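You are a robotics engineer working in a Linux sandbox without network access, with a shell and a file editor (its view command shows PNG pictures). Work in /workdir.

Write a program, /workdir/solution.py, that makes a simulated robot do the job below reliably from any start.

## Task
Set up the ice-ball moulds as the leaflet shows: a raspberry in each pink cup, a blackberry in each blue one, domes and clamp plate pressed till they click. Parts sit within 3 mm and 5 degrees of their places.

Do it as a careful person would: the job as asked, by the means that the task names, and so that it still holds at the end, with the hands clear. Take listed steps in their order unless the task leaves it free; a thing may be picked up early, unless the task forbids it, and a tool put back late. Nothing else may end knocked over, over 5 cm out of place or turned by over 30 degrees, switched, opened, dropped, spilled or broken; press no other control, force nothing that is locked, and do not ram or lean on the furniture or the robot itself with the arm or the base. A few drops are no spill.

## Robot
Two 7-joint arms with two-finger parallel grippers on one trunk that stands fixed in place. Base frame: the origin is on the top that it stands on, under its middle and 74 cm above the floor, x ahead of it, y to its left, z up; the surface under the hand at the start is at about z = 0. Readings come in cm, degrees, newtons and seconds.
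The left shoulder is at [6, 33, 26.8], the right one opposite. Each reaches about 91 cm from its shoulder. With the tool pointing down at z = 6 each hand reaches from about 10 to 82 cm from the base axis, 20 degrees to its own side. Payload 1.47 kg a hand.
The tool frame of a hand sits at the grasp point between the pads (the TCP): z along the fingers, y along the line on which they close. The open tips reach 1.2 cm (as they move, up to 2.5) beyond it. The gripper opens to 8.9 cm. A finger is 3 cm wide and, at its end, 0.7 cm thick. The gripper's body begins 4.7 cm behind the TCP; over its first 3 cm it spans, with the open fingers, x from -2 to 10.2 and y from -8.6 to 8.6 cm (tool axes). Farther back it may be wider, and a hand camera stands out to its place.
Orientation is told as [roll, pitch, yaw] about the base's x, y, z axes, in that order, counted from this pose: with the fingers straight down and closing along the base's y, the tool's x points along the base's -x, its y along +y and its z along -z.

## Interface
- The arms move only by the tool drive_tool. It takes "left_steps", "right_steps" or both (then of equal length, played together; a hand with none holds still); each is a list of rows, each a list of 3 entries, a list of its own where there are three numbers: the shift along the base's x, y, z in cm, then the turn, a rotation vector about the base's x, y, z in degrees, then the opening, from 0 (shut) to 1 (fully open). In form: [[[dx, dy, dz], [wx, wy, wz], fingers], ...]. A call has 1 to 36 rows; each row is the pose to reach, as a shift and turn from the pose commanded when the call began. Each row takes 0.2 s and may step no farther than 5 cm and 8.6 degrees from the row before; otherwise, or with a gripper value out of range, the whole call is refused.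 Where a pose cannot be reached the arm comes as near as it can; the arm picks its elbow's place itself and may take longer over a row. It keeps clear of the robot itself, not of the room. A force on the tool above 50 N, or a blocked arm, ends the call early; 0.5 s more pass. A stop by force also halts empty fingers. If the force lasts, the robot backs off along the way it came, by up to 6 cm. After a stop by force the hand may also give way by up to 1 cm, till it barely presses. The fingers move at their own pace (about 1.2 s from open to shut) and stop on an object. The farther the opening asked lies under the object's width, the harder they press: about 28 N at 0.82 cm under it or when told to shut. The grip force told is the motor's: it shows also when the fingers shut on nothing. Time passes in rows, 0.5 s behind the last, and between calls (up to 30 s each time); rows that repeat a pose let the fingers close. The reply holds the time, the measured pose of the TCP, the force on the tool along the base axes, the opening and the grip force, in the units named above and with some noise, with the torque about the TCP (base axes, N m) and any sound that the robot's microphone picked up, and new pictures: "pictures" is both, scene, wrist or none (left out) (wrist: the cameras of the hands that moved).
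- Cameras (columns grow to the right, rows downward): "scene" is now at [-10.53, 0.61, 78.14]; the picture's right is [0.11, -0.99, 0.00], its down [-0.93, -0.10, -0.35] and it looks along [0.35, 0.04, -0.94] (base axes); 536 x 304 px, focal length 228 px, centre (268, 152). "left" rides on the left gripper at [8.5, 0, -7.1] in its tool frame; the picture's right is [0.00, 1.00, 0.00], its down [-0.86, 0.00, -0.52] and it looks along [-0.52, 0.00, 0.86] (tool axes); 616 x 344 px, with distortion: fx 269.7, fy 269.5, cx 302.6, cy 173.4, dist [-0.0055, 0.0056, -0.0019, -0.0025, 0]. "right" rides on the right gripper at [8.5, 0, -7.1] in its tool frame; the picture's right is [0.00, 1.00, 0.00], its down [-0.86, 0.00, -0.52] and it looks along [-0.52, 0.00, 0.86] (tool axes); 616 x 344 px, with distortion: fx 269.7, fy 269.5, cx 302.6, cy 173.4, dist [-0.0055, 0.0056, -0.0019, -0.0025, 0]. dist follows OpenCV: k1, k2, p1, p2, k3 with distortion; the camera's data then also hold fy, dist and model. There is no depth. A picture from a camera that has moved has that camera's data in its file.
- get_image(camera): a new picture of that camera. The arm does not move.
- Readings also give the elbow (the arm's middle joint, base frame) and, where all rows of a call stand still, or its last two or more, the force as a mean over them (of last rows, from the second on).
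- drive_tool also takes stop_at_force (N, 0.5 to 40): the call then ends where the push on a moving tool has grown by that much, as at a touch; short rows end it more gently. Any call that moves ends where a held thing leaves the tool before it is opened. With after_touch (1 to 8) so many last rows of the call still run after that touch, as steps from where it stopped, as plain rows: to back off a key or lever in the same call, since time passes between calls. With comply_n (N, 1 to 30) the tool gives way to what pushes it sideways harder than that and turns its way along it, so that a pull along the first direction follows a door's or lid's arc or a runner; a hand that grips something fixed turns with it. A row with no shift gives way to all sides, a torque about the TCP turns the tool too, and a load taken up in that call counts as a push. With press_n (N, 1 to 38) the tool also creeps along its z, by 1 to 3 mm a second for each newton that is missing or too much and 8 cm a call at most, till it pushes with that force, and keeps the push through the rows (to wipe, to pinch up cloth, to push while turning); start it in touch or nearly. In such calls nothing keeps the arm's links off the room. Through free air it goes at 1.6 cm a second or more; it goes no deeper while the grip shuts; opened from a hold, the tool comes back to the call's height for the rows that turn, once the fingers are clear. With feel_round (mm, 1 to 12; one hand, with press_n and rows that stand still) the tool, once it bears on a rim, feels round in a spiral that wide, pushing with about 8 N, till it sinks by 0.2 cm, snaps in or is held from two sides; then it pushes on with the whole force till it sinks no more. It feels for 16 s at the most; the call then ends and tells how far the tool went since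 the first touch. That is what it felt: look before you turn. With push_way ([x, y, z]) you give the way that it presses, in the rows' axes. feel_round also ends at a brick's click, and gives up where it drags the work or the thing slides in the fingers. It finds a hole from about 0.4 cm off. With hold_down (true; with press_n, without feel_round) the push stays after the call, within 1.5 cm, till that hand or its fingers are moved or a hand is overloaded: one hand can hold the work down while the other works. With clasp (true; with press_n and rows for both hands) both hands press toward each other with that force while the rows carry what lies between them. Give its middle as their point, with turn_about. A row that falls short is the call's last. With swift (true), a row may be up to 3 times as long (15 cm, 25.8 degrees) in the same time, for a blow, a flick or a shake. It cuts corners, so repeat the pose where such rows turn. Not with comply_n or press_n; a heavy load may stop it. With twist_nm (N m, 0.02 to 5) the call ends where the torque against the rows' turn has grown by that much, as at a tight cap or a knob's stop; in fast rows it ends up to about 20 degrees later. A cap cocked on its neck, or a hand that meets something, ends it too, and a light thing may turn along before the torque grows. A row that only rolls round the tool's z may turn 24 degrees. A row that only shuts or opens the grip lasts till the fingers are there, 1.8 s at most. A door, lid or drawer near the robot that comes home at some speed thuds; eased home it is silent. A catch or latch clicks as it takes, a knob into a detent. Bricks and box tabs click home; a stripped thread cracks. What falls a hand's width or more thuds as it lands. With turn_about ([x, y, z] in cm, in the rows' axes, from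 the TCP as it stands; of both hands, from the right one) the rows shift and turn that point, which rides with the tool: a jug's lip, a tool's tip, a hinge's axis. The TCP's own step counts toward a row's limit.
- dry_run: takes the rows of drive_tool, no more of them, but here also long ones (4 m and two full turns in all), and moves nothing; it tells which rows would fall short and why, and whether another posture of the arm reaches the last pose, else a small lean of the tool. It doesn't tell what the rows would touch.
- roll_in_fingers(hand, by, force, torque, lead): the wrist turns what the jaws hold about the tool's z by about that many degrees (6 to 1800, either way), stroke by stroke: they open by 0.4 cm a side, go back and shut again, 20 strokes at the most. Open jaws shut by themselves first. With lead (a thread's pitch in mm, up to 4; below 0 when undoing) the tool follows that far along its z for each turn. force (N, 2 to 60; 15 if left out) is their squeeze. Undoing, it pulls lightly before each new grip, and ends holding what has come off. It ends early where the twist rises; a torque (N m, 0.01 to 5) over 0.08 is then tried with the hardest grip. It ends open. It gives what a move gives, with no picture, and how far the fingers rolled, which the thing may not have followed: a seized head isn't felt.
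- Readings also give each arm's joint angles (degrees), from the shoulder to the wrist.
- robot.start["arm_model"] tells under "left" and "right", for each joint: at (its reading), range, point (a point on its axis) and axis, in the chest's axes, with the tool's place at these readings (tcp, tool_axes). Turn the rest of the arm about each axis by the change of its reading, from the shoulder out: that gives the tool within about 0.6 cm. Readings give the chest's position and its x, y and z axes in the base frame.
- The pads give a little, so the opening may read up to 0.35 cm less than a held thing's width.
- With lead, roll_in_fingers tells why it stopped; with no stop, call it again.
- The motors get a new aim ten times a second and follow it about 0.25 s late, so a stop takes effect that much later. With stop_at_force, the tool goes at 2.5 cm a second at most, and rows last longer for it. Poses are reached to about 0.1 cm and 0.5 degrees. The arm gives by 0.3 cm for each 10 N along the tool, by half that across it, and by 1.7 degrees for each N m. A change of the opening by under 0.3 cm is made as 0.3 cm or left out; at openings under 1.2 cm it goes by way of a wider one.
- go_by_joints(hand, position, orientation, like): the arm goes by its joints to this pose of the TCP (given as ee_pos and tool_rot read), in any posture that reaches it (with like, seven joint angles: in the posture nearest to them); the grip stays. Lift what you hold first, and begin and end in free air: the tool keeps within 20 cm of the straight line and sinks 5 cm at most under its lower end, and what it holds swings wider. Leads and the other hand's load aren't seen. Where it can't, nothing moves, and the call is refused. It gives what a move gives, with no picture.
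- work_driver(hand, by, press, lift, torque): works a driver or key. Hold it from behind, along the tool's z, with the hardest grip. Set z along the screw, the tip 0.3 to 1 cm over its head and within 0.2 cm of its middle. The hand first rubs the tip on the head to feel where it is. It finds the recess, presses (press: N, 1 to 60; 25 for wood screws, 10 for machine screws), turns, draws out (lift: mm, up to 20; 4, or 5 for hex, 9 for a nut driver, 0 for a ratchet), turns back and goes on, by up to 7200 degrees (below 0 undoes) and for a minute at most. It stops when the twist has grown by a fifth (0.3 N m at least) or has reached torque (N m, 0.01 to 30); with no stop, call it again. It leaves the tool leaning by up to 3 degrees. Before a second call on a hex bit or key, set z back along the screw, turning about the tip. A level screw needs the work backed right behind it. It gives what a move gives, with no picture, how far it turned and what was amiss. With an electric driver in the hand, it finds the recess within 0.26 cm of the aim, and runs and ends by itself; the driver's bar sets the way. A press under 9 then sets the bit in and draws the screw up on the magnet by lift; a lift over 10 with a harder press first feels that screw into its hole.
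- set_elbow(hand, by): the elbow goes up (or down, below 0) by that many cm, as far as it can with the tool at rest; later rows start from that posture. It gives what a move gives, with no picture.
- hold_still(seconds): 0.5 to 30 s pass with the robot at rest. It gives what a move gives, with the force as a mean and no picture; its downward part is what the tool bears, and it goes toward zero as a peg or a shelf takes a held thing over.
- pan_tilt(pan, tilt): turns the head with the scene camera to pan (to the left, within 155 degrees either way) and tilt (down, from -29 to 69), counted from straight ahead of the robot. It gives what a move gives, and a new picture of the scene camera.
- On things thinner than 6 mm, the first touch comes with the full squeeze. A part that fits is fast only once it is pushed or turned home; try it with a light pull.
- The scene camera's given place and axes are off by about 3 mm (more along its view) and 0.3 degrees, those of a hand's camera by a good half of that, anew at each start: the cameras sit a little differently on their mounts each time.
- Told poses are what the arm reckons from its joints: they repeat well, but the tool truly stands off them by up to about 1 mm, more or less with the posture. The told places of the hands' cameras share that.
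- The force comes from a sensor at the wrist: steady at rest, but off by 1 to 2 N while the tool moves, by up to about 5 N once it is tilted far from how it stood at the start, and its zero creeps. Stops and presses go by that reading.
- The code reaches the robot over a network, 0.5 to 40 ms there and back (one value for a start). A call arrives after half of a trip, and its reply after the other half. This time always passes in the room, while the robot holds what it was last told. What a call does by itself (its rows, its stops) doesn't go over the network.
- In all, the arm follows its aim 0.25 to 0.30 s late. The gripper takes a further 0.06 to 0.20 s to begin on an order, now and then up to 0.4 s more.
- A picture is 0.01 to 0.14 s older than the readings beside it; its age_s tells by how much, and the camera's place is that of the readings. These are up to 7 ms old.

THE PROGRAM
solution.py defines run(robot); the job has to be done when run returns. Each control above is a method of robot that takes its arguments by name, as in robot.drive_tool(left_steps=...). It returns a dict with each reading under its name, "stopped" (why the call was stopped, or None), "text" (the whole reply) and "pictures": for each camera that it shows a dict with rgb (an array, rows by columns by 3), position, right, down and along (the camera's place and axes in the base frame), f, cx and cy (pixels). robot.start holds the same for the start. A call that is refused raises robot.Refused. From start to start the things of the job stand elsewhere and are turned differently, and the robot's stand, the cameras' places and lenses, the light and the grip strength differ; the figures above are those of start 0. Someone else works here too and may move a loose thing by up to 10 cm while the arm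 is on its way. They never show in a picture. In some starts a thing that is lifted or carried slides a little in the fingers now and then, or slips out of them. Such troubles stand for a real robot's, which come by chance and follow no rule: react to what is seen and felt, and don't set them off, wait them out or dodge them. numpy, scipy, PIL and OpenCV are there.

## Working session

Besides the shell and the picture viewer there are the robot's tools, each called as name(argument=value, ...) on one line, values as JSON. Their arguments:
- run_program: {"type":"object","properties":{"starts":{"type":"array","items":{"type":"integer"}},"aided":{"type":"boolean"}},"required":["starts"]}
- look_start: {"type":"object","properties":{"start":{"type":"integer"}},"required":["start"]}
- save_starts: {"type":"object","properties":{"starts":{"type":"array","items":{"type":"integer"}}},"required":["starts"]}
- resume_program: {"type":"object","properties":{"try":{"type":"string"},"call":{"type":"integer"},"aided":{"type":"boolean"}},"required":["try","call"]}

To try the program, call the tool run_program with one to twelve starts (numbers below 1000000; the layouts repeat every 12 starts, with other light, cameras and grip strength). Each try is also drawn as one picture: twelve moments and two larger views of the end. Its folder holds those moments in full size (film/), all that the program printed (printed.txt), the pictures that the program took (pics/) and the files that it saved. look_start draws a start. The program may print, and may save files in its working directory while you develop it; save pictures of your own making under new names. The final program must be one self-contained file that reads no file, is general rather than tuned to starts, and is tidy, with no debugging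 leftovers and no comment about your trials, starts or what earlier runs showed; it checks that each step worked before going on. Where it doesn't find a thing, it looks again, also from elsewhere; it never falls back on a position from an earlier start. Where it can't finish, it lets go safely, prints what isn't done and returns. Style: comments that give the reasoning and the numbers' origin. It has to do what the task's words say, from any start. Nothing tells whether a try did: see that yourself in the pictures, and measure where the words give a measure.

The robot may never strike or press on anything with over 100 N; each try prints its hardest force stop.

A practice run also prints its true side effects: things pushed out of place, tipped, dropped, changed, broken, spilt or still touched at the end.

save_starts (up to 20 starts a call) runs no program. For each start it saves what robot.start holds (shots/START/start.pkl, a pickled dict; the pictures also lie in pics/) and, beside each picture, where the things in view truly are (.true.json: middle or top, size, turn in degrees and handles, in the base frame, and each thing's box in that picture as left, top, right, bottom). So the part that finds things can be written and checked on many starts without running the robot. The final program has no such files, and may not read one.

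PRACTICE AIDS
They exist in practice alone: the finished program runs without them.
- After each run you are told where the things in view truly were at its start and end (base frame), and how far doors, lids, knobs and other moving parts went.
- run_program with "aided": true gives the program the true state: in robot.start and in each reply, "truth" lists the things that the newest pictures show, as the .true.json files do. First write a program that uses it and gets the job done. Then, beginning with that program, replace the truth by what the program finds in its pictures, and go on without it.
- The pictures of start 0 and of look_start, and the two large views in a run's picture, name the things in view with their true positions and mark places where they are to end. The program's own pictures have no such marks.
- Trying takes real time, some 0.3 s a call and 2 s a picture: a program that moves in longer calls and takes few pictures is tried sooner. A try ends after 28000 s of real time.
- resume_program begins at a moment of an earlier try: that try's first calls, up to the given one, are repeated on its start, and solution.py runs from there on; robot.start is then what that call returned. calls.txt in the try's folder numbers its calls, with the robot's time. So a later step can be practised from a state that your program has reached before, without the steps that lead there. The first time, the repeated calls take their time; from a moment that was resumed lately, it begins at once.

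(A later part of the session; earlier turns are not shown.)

```bash
cd /workdir; ls; wc -l src/*.py dev/*.py
```

```text
dev
pics
runs
shots
solution.py
src
start0
view
    77 src/a_head.py
   134 src/b_parts.py
   243 src/c_arm.py
   442 src/d_see.py
    90 src/e_body.py
    98 src/f_map.py
   570 src/g_job.py
    11 dev/build.py
    28 dev/c1.py
    12 dev/dump.py
    33 dev/e1.py
    42 dev/e2.py
    36 dev/e3.py
    42 dev/e4.py
    31 dev/e5.py
    29 dev/fake.py
    15 dev/k1.py
    14 dev/k2.py
    28 dev/kin0.py
    26 dev/l1.py
    22 dev/m1.py
    21 dev/m2.py
    10 dev/m3.py
    17 dev/m4.py
    32 dev/m5.py
    14 dev/m6.py
    10 dev/m7.py
    21 dev/mont.py
    11 dev/t1.py
    29 dev/t2.py
    10 dev/t3.py
    23 dev/t4.py
    10 dev/t5.py
     8 dev/t6.py
    22 dev/t7.py
    53 dev/tail.py
    53 dev/vis0.py
    33 dev/xlib.py
  2400 total
```

```bash
cd /workdir; cat src/a_head.py src/b_parts.py src/c_arm.py
```

```text
"""Sets up the ice-ball moulds in the leaflet's order: cups, berries, domes, clamp plate.

The head and hand cameras first map the table.  Each part is then looked at from close by, picked
up, measured in the fingers, set down by sight and touch, and checked.  Long moves are planned in
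joint space, since the robot itself does not keep clear of the room.

Lengths are in cm, angles in degrees, forces in N; places are in the base frame.
"""
from dataclasses import dataclass, field

import cv2
import numpy as np
from scipy.ndimage import map_coordinates, maximum_filter
from scipy.optimize import least_squares
from scipy.sparse.csgraph import dijkstra
from scipy.spatial.transform import Rotation

HANDS = ('left', 'right')
UP = np.array([0.0, 0.0, 1.0])
FINGERS_DOWN = np.diag([-1.0, 1.0, -1.0])   # tool axes at roll = pitch = yaw = 0
FULL_WIDTH = 8.88                           # the gripper's width at opening 1


class Trouble(Exception):
    """A step did not go as planned; the text says what was seen or felt."""


def rz(angle):
    """Rotation matrices about z, for one angle or an array of them."""
    c, s = np.cos(np.radians(angle)), np.sin(np.radians(angle))
    o = np.zeros_like(c)
    return np.stack([c, -s, o, s, c, o, o, o, o + 1], -1).reshape(np.shape(c) + (3, 3))


def ry(angle):
    """Rotation matrices about y, for one angle or an array of them."""
    c, s = np.cos(np.radians(angle)), np.sin(np.radians(angle))
    o = np.zeros_like(c)
    return np.stack([c, o, s, o, o + 1, o, -s, o, c], -1).reshape(np.shape(c) + (3, 3))


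def turned(vector):
    """The rotation matrix of a rotation vector in degrees."""
    return Rotation.from_rotvec(vector, degrees=True).as_matrix()


def tool_axes(yaw, tilt):
    """Tool axes with a level closing line; a positive tilt raises the camera's side."""
    return rz(yaw) @ ry(tilt) @ FINGERS_DOWN


def heading(vector):
    return np.degrees(np.arctan2(vector[..., 1], vector[..., 0]))


def wrapped(angle, period=360):
    return (angle + period / 2) % period - period / 2


def length(vector):
    return np.linalg.norm(vector, axis=-1)


def ramp(value, zero, one):
    """0 at `zero`, 1 at `one`, linear between and level outside: a soft threshold."""
    return np.clip((value - zero) / (one - zero), 0, 1)


def lattice(*ranges):
    """All combinations of the given values, one in each row."""
    return np.stack(np.meshgrid(*ranges, indexing='ij'), -1).reshape(-1, len(ranges))


def circle(radius, z, count=48):
    return rz(np.arange(count) * 360 / count) @ np.array([radius, 0, z])


# ---------------------------------------------------------------------------------------------
# The parts.  Sizes were measured in close-up pictures and by touch.  A part's own frame has its
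# origin in the middle of its underside.

@dataclass(frozen=True)
class Shape:
    drums: tuple          # (x, y, radius, bottom, top) of drums that together hold the part
    solids: tuple = ()    # drums that lie inside it and so hide what is behind them
    rings: tuple = ()     # (x, y, radius, z) of round edges that show in pictures
    walls: tuple = ()     # (radius, bottom, top) of round walls, whose outline shows
    slab: tuple = ()      # (half side, corner radius, top) of a square base
    spot: tuple = ()      # seen from above: (height, radius inside it, ring of radii outside it)
    tips: float = 0       # height of the lowest point of the fingers as they hold it
    width: float = 0      # what the gripper then reads
    gape: float = 0       # the opening with which the fingers come down round it


WELLS = 4.3 * np.array([(1, 1), (-1, 1), (-1, -1), (1, -1)])   # also the plate's holes
WELL_FLOOR = 0.4     # the heights at which the parts end: a cup in its well,
BERRY_SEAT = 1.1     # a berry in the cup's bowl,
DOME_SEAT = 3.3      # a dome that has clicked into its cup,
PLATE_SEAT = 6.0     # and the plate on the shoulder of the post
CUP_RIM = WELL_FLOOR + 3.6
DISH_FLOOR = 0.4

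TRAY = Shape(drums=tuple((x, y, 5.1, 0, 1.4) for x, y in WELLS * 1.1)
             + ((0, 0, 1.05, 0, 6.0), (0, 0, 0.7, 0, 7.1)),
             solids=((0, 0, 1.0, 1.4, 5.95),),
             rings=tuple((x, y, 3.14, 1.4) for x, y in WELLS), slab=(8.8, 3.1, 1.4),
             spot=(1.0, 8.0, 12.0, 14.0))
CUP = Shape(drums=((0, 0, 2.9, 0, 3.6),), solids=((0, 0, 2.85, 0, 3.55),),
            rings=((0, 0, 2.9, 3.6), (0, 0, 2.6, 3.6), (0, 0, 2.9, 0)), walls=((2.9, 0.3, 3.3),),
            spot=(1.8, 2.7, 3.9, 4.9), tips=1.3, width=5.76, gape=7.5)
BERRY = Shape(drums=((0, 0, 1.15, 0, 2.3),),
              spot=(1.15, 0.9, 1.5, 2.1), tips=0.65, width=2.16, gape=3.7)
DOME = Shape(drums=((0, 0, 2.8, 0.3, 0.95), (0, 0, 2.4, 0, 1.7), (0, 0, 1.9, 0, 2.7),
                    (0, 0, 1.1, 0, 4.6)),
             solids=((0, 0, 2.45, 0, 0.7), (0, 0, 1.8, 0, 2.6), (0, 0, 1.0, 0, 4.3)),
             rings=((0, 0, 2.8, 0.85), (0, 0, 2.48, 0.95), (0, 0, 1.05, 4.5)),
             walls=((1.1, 3.0, 4.3),),
             spot=(1.1, 2.5, 3.6, 4.6), tips=2.85, width=2.17, gape=4.4)
PLATE = Shape(drums=tuple((x, y, 3.4, 0, 0.4) for x, y in WELLS * 0.85) + ((0, 0, 1.4, 0, 3.4),),
              solids=((0, 0, 1.3, 0.4, 3.3),),
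              rings=tuple((x, y, 1.3, 0.4) for x, y in WELLS), slab=(6.3, 2.0, 0.4),
              spot=(0.4, 6.0, 8.5, 10.0), tips=0.75, width=2.79, gape=5.0)

SHAPES = {'tray': TRAY, 'pink cup': CUP, 'blue cup': CUP, 'raspberry': BERRY,
          'blackberry': BERRY, 'dome': DOME, 'clamp plate': PLATE}
COUNTS = {'tray': 1, 'pink cup': 2, 'blue cup': 2, 'raspberry': 2, 'blackberry': 2, 'dome': 4,
          'clamp plate': 1}


def drum_hull(drum):
    x, y, radius, bottom, top = drum
    return np.vstack([circle(radius, bottom, 16), circle(radius, top, 16)]) + (x, y, 0)


@dataclass(eq=False)
class Thing:
    """A part and its pose."""
    kind: str
    place: np.ndarray
    axes: np.ndarray = field(default_factory=lambda: np.eye(3))
    score: float = 1.0   # how clearly it showed, 0 to 1
    doubt: float = 0.1   # how far off its place may be

    @property
    def shape(self):
        return SHAPES[self.kind]

    @property
    def yaw(self):
        return heading(self.axes[:, 0])

    def moved(self, place, axes=None):
        return Thing(self.kind, place, self.axes if axes is None else axes, self.score, self.doubt)

    def drums(self, which):
        drums = np.array(getattr(self.shape, which), float).reshape(-1, 5)
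        drums[:, :2] = drums[:, :2] @ self.axes[:2, :2].T + self.place[:2]
        drums[:, 3:] += self.place[2]
        return list(drums)

    def hulls(self):
        """Corner points of the convex pieces that make up the part."""
        shape = self.shape
        if shape is BERRY:
            pieces = [np.vstack([circle(1.12 * np.cos(a), 1.15 + 1.15 * np.sin(a), 12)
                                 for a in np.radians([-90, -55, -20, 20, 55, 90])])]
        else:
            pieces = [drum_hull(drum) for drum in shape.drums[4 * bool(shape.slab):]]
        if shape.slab:
            half, corner, top = shape.slab
            pieces.append(np.vstack([drum_hull((x, y, corner, 0, top))
                                     for x, y in np.sign(WELLS) * (half - corner)]))
        return [piece @ self.axes.T + self.place for piece in pieces]

    def outline(self, eye):
        """Points on the edges that the eye may see, and the edges' directions there."""
        shape, eye = self.shape, (eye - self.place) @ self.axes
        points, along = [], []
        for x, y, radius, z in shape.rings:
            ring = circle(radius, 0, int(16 + 12 * radius))
            points.append(ring + (x, y, z))
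            along.append(np.cross(UP, ring) / radius)
        for radius, bottom, top in shape.walls:
            aside = np.degrees(np.arccos(min(1, radius / length(eye[:2]))))
            for spoke in rz(heading(eye) + np.array([-aside, aside]))[..., 0]:
                points.append(radius * spoke + np.outer(np.arange(bottom, top, 0.3), UP))
                along.append(np.tile(UP, (len(points[-1]), 1)))
        if shape.slab:
            half, corner, top = shape.slab
            steps = np.arange(corner - half, half - corner, 0.4)
            arc = circle(1, 0, 40)[1:10]
            side = np.vstack([np.c_[0 * steps + half, steps, 0 * steps],
                              corner * arc + (half - corner, half - corner, 0)])
            outward = np.vstack([np.tile((1, 0, 0), (len(steps), 1)), arc])
            for quarter in rz(np.arange(4) * 90.0):
                edge, normal = side @ quarter.T, outward @ quarter.T
                # The foot of a side shows only where that side faces the eye.
                facing = ((eye - edge) * normal).sum(-1) > 0.15 * length(eye - edge)
                points += [edge + top * UP, edge[facing]]
                along += [np.cross(UP, normal), np.cross(UP, normal[facing])]
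        return np.vstack(points) @ self.axes.T + self.place, np.vstack(along) @ self.axes.T


def drums_of(things, which='drums'):
    return [drum for thing in things for drum in thing.drums(which)]


def hulls_of(things):
    return [hull for thing in things for hull in thing.hulls()]


# ---------------------------------------------------------------------------------------------
# The arms.  For clearance, all that moves is a set of balls (x, y, z, radius) and all that stands
# is a set of upright drums (x, y, radius, bottom, top).  Sizes were measured in pictures.

# Shoulder to elbow, elbow to wrist and wrist to TCP with all joints at zero (from arm_model).
UPPER_ARM = np.array([5.25, 0, 29.3])
FOREARM = np.array([-7.75, 0, 34.25])
WRIST = np.array([-7.6, 0, 24.7])

# The right arm's links, each in the frame after its joint; the left arm is the mirror image.
LINK_BALLS = [
    [(0, 0, z, 5.0) for z in (-22, -18, -13.5, -9, -4.5, 0)],
    [(0, 7, 0, 5.0), (0, 8, 6, 4.8), (0, 7, 12, 4.8), (0, 4, 15.5, 4.9), (0, 0, 15, 4.8),
     (0, 0, 19, 4.8)],
    [(-5.25, 0, -7, 4.6), (-3, 0, -3, 4.8), (0, 0.5, 0, 5.2)],
    [(0, -7.5, 0, 4.8), (-4, -7.5, 4, 4.8), (-7.75, -6.5, 8, 4.8), (-7.75, -1, 11, 4.6),
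     (-7.75, 0, 15, 4.4), (-7.75, 0, 20, 4.2)],
    [(0, 0, -11, 4.2), (0, -4, -8, 3.8), (0, -6, -4, 3.5), (0, -5, 0, 3.8)],
    [(0, 0, 0, 4.2), (-4, 1, -2, 4.2), (-7.6, 0, -3, 4.2), (-7.6, 0, 3, 4.2), (-7.6, 0, 8, 4.0)]]

# Gripper body, the box on its back, the camera and its strut, in the tool frame.
HAND_BALLS = [(0, -2.8, -7, 2.5), (0, 0, -7, 2.4), (0, 2.8, -7, 2.5), (0, -1.8, -10.5, 3.4),
              (0, 1.8, -10.5, 3.4), (0, 0, -13.5, 3.9), (-3.8, 0, -9.2, 2.3),
              (5.8, 0, -11, 1.8), (9.2, 0, -8.1, 2.2)]

# The head's mast: foot, flat bracket with a disc at its rear, and the pole that leans back.
MAST = ([(0, 0, 5, 0, 7), (0, 0, 3, 7, 10.5), (-8.5, 0, 3.5, 8.5, 10.5)]
        + [(x, 0, 2.9, 8.5, 10.5) for x in (-5.5, -2.8, 2.5, 4.8)]
        + [(-0.25 * (z - 10), 0, 2.7, z - 2, z + 2) for z in range(12, 72, 4)]
        + [(-15, 0, 9, 70, 86)])


def tip_reach(width):
    """How far the finger tips stand beyond the TCP: they swing on links 5.5 cm long."""
    return np.sqrt(5.5 ** 2 - (width / 2 - 0.9) ** 2) - 3.0


def finger_balls(width):
    """A finger is 3 wide, 0.7 thick at the tip and 1.25 behind it; the knuckle bulges out."""
    y, z, knuckle = width / 2, tip_reach(width), 4.3 + 0.33 * width
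    one = np.array([(x, y + 0.35, z - 0.35, 0.35) for x in (-1.2, 0, 1.2)]
                   + [(x, y + 0.62, z - back, 0.65) for x in (-0.9, 0.9) for back in (1.7, 3)]
                   + [(0, y + 1.2, z - 4.6, 1.3), (0, (y + 1.2 + knuckle) / 2, z - 6, 1.4),
                      (0, knuckle, z - 7.4, 1.5)])
    return np.vstack([one, one * [1, -1, 1, 1]])


class Arm:
    """Kinematics of one arm; every method also takes arrays of postures."""

    def __init__(self, start, name):
        model = start['arm_model'][name]
        side = np.sign(model['axis'][0][2])
        self.name = name
        self.shoulder = np.add(model['point'][0], start['chest position'])
        self.sign = np.array([side, 1, side, 1, side, 1, side])
        self.low, self.high = np.array(model['range']).T
        self.links = [np.array(balls, float) * [1, side, 1, 1] for balls in LINK_BALLS]
        # The flange that the arm stands on, and the plugs behind it.
        x, y = self.shoulder[:2]
        self.foot = [(x, y, 6.4, 0, 1.5), (x - 6.5, y, 3, 0, 6)]

    def frames(self, q):
        """Origins and axes after each joint; the last frame is the tool's."""
        q = np.asarray(q, float) * self.sign
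        axes = [rz(q[..., 0])]
        for joint in range(1, 7):
            axes.append(axes[-1] @ (ry if joint % 2 else rz)(q[..., joint]))
        axes[6] = axes[6] * [-1, -1, 1]
        elbow = self.shoulder + axes[2] @ UPPER_ARM
        wrist = elbow + axes[3] @ FOREARM
        shoulder = np.broadcast_to(self.shoulder, elbow.shape)
        return [shoulder, shoulder, elbow, elbow, wrist, wrist, wrist + axes[5] @ WRIST], axes

    def tool(self, q):
        origins, axes = self.frames(q)
        return origins[6], axes[6]

    def centres(self, q, on_tool):
        """Centres of the links' balls, followed by those of the given balls on the tool."""
        origins, axes = self.frames(q)
        return np.concatenate([origin[..., None, :] + balls[:, :3] @ np.swapaxes(frame, -1, -2)
                               for origin, frame, balls
                               in zip(origins, axes, self.links + [on_tool])], -2)

    def balls(self, q, width):
        on_tool = np.vstack([HAND_BALLS, finger_balls(width)])
        return np.c_[self.centres(q, on_tool), np.vstack(self.links + [on_tool])[:, 3]]

    def solve(self, q, place, axes, rounds=8):
        """The postures next to q that reach the poses (damped least squares), and which do."""
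        lever = 25.0   # weighs 25 cm like one radian
        for step in range(rounds + 1):
            origins, frames = self.frames(q)
            twist = np.cross(frames[6], axes, axis=-2).sum(-1) / 2
            error = np.concatenate([(place - origins[6]) / lever, twist], -1)
            if step == rounds:
                aligned = (frames[6] * axes).sum((-1, -2)) > 2.9
                return q, aligned & (length(error) < 0.003)
            spins = [frames[j][..., 1 if j % 2 else 2] * self.sign[j] for j in range(7)]
            columns = np.stack([np.concatenate([np.cross(spin, origins[6] - origin) / lever,
                                                spin], -1)
                                for spin, origin in zip(spins, origins)], -1)
            rows = np.swapaxes(columns, -1, -2)
            change = rows @ np.linalg.solve(columns @ rows + 0.002 * np.eye(6), error[..., None])
            change = np.degrees(change[..., 0])
            change /= np.maximum(1, np.abs(change).max(-1, keepdims=True) / 25)
            q = np.clip(q + change, self.low + 5, self.high - 5)

    def postures(self, places, axes):
        """Several postures for each pose: elbow up or to either side, wrist plain or flipped.

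        Returns the postures and, for each, the number of its pose.
        """
        seeds = [(0, 10, 0, 110, 0, 60, 0)]
        for s in (1, -1):
            seeds += [(35 * s, 20, -40 * s, 110, 15 * s, 60, 0),
                      (70 * s, 45, -80 * s, 120, 50 * s, 70, 0),
                      (25 * s, 50, -30 * s, 155, 130 * s, -40, 0),
                      (0, 40, 0, 160, 160 * s, -25, 0)]
        index = np.repeat(np.arange(len(places)), len(seeds))
        places, axes = places[index], axes[index]
        q = np.tile(np.array(seeds, float), (len(index) // len(seeds), 1))
        q[:, 0] += heading(places - 20 * axes[..., 2] - self.shoulder)
        q *= self.sign
        roll = heading((axes[:, None, :, 0] @ self.tool(q)[1])[:, 0])
        q[:, 6] = roll * self.sign[6]
        q, reached = self.solve(q, places, axes, 20)
        return q[reached], index[reached]

    def strain(self, q):
        """A cost that is least for the upright elbow and mid-range joints, which the arm keeps."""
        spare = np.minimum(q - self.low, self.high - q)
        return (np.abs(q[..., 2]) / 60 + np.abs(q[..., 4]) / 60 + (q[..., 6] / 130) ** 2
                + 3 * (ramp(spare, 30, 5) ** 2).sum(-1))


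def drum_gaps(points, drums):
    """Distance from each point to the nearest drum; below zero inside one."""
    drums = np.asarray(drums, np.float32)
    x, y, z = (points[..., k, None] for k in range(3))
    out = np.hypot(x - drums[:, 0], y - drums[:, 1]) - drums[:, 2]
    over = np.maximum(z - drums[:, 4], drums[:, 3] - z)
    return (np.hypot(np.maximum(out, 0), np.maximum(over, 0))
            + np.minimum(np.maximum(out, over), 0)).min(-1)


def ball_gaps(points, centres, radii):
    """Distances from each point to each ball."""
    square = ((points ** 2).sum(-1)[..., :, None] + (centres ** 2).sum(-1)[..., None, :]
              - 2 * points @ np.swapaxes(centres, -1, -2))
    return np.sqrt(np.maximum(square, 0)) - radii


def travel(a, b):
    """How far apart two postures are; the joints near the hand count for less."""
    return length((a - b) * np.array([1, 1, 0.8, 0.8, 0.5, 0.5, 0.35]))


class Space:
    """The free room of one arm, with a given opening and load, while the other stands still."""

    ROBOT_MARGIN = 0.8   # extra room towards the robot's own parts, which it will not come near

    def __init__(self, arm, other_balls, room, drums, width, load, floor, shunned):
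        """Hand and load stay above `floor`; the load also keeps out of the `shunned` drums."""
        self.arm, self.room, self.drums, self.shunned = arm, room, drums, shunned
        self.other = other_balls.astype(np.float32)
        groups = arm.links + [np.array(HAND_BALLS), finger_balls(width),
                              np.reshape(load, (-1, 4))]
        self.on_tool = np.vstack(groups[6:])
        group = np.repeat(np.arange(9), [len(balls) for balls in groups])
        self.radii = np.vstack(groups)[:, 3].astype(np.float32)
        # The links' places are known to a centimetre or so, the fingers' to a millimetre.
        margin = np.array([0] + [1.2] * 5 + [0.6, 0.2, 0.2])[group]
        self.floor = np.array([1.4] * 6 + [max(floor, 1.4), floor, floor])[group]
        self.loaded = group == 8
        # The column only spins.  Balls can meet when three joints or more lie between them.
        self.moving, self.inner = group > 0, group < 4
        self.apart = np.where(np.minimum(group, 6)[:, None] - group[self.inner] >= 3, 0, 99)
        self.padded = self.radii + margin

    def slack(self, q):
        """The least clearance beyond the margins, for each posture."""
        points = self.arm.centres(q, self.on_tool).astype(np.float32)
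        own = ball_gaps(points, points[..., self.inner, :], self.radii[self.inner]) + self.apart
        other = ball_gaps(points, self.other[:, :3], self.other[:, 3])
        robot = np.minimum(np.minimum(own.min(-1), other.min(-1)), drum_gaps(points, MAST))
        gaps = np.minimum.reduce([robot - self.ROBOT_MARGIN, points[..., 2] - self.floor,
                                  drum_gaps(points, self.drums), self.room.gaps(points)])
        if len(self.shunned):
            gaps[..., self.loaded] = np.minimum(
                gaps[..., self.loaded], drum_gaps(points[..., self.loaded, :], self.shunned))
        return (gaps - self.padded)[..., self.moving].min(-1)

    def route(self, start, goal, random, refused):
        """Postures to pass on straight joint lines, or None: a roadmap that is checked lazily."""
        ends = np.array([start, goal])
        at_ends = self.slack(ends)

        def free(q):
            # 0.7 cm more than the margins is asked for, except close to a tight start or goal.
            asked = (at_ends - 0.15 + 0.04 * travel(q[:, None], ends)).min(-1)
            return self.slack(q) >= np.minimum(asked, 0.7)

        def clear(a, b):
            if any(travel(a, p) + travel(b, q) < 12 for p, q in refused):
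                return False
            return free(np.linspace(a, b, int(travel(a, b) / 1.5) + 3)).all()

        nodes, known = ends, {}
        for spread in (0, 6, 15, 30, 50, 70):
            if spread:
                # Samples lie about the direct line, mostly with the upper arm drawn back,
                # which lifts the hand.
                share = np.clip(random.uniform(-0.3, 1.3, (150, 1)), 0, 1)
                more = start + share * (goal - start) + random.normal(0, spread, (150, 7)) / 2
                more[:, 1] -= random.uniform(0, spread + 8, 150)
                more = np.clip(more, self.arm.low + 8, self.arm.high - 8)
                nodes = np.vstack([nodes, more[free(more)][:60]])
            # A stop costs like 25 degrees; long lines cost extra, as they are seldom free.
            apart = travel(nodes[:, None], nodes)
            cost = 25 + apart + apart ** 2 / 400
            for _ in range(80):
                for (a, b), passable in known.items():
                    if not passable:
                        cost[a, b] = cost[b, a] = np.inf
                before = dijkstra(cost, indices=1, return_predecessors=True)[1]
                if before[0] < 0:
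                    break
                chain = [0]
                while chain[-1] != 1:
                    chain.append(before[chain[-1]])
                for a, b in zip(chain, chain[1:]):
                    if (a, b) not in known:
                        known[a, b] = clear(nodes[a], nodes[b])
                    if not known[a, b]:
                        break
                else:
                    return list(nodes[chain[1:]])
        return None
```

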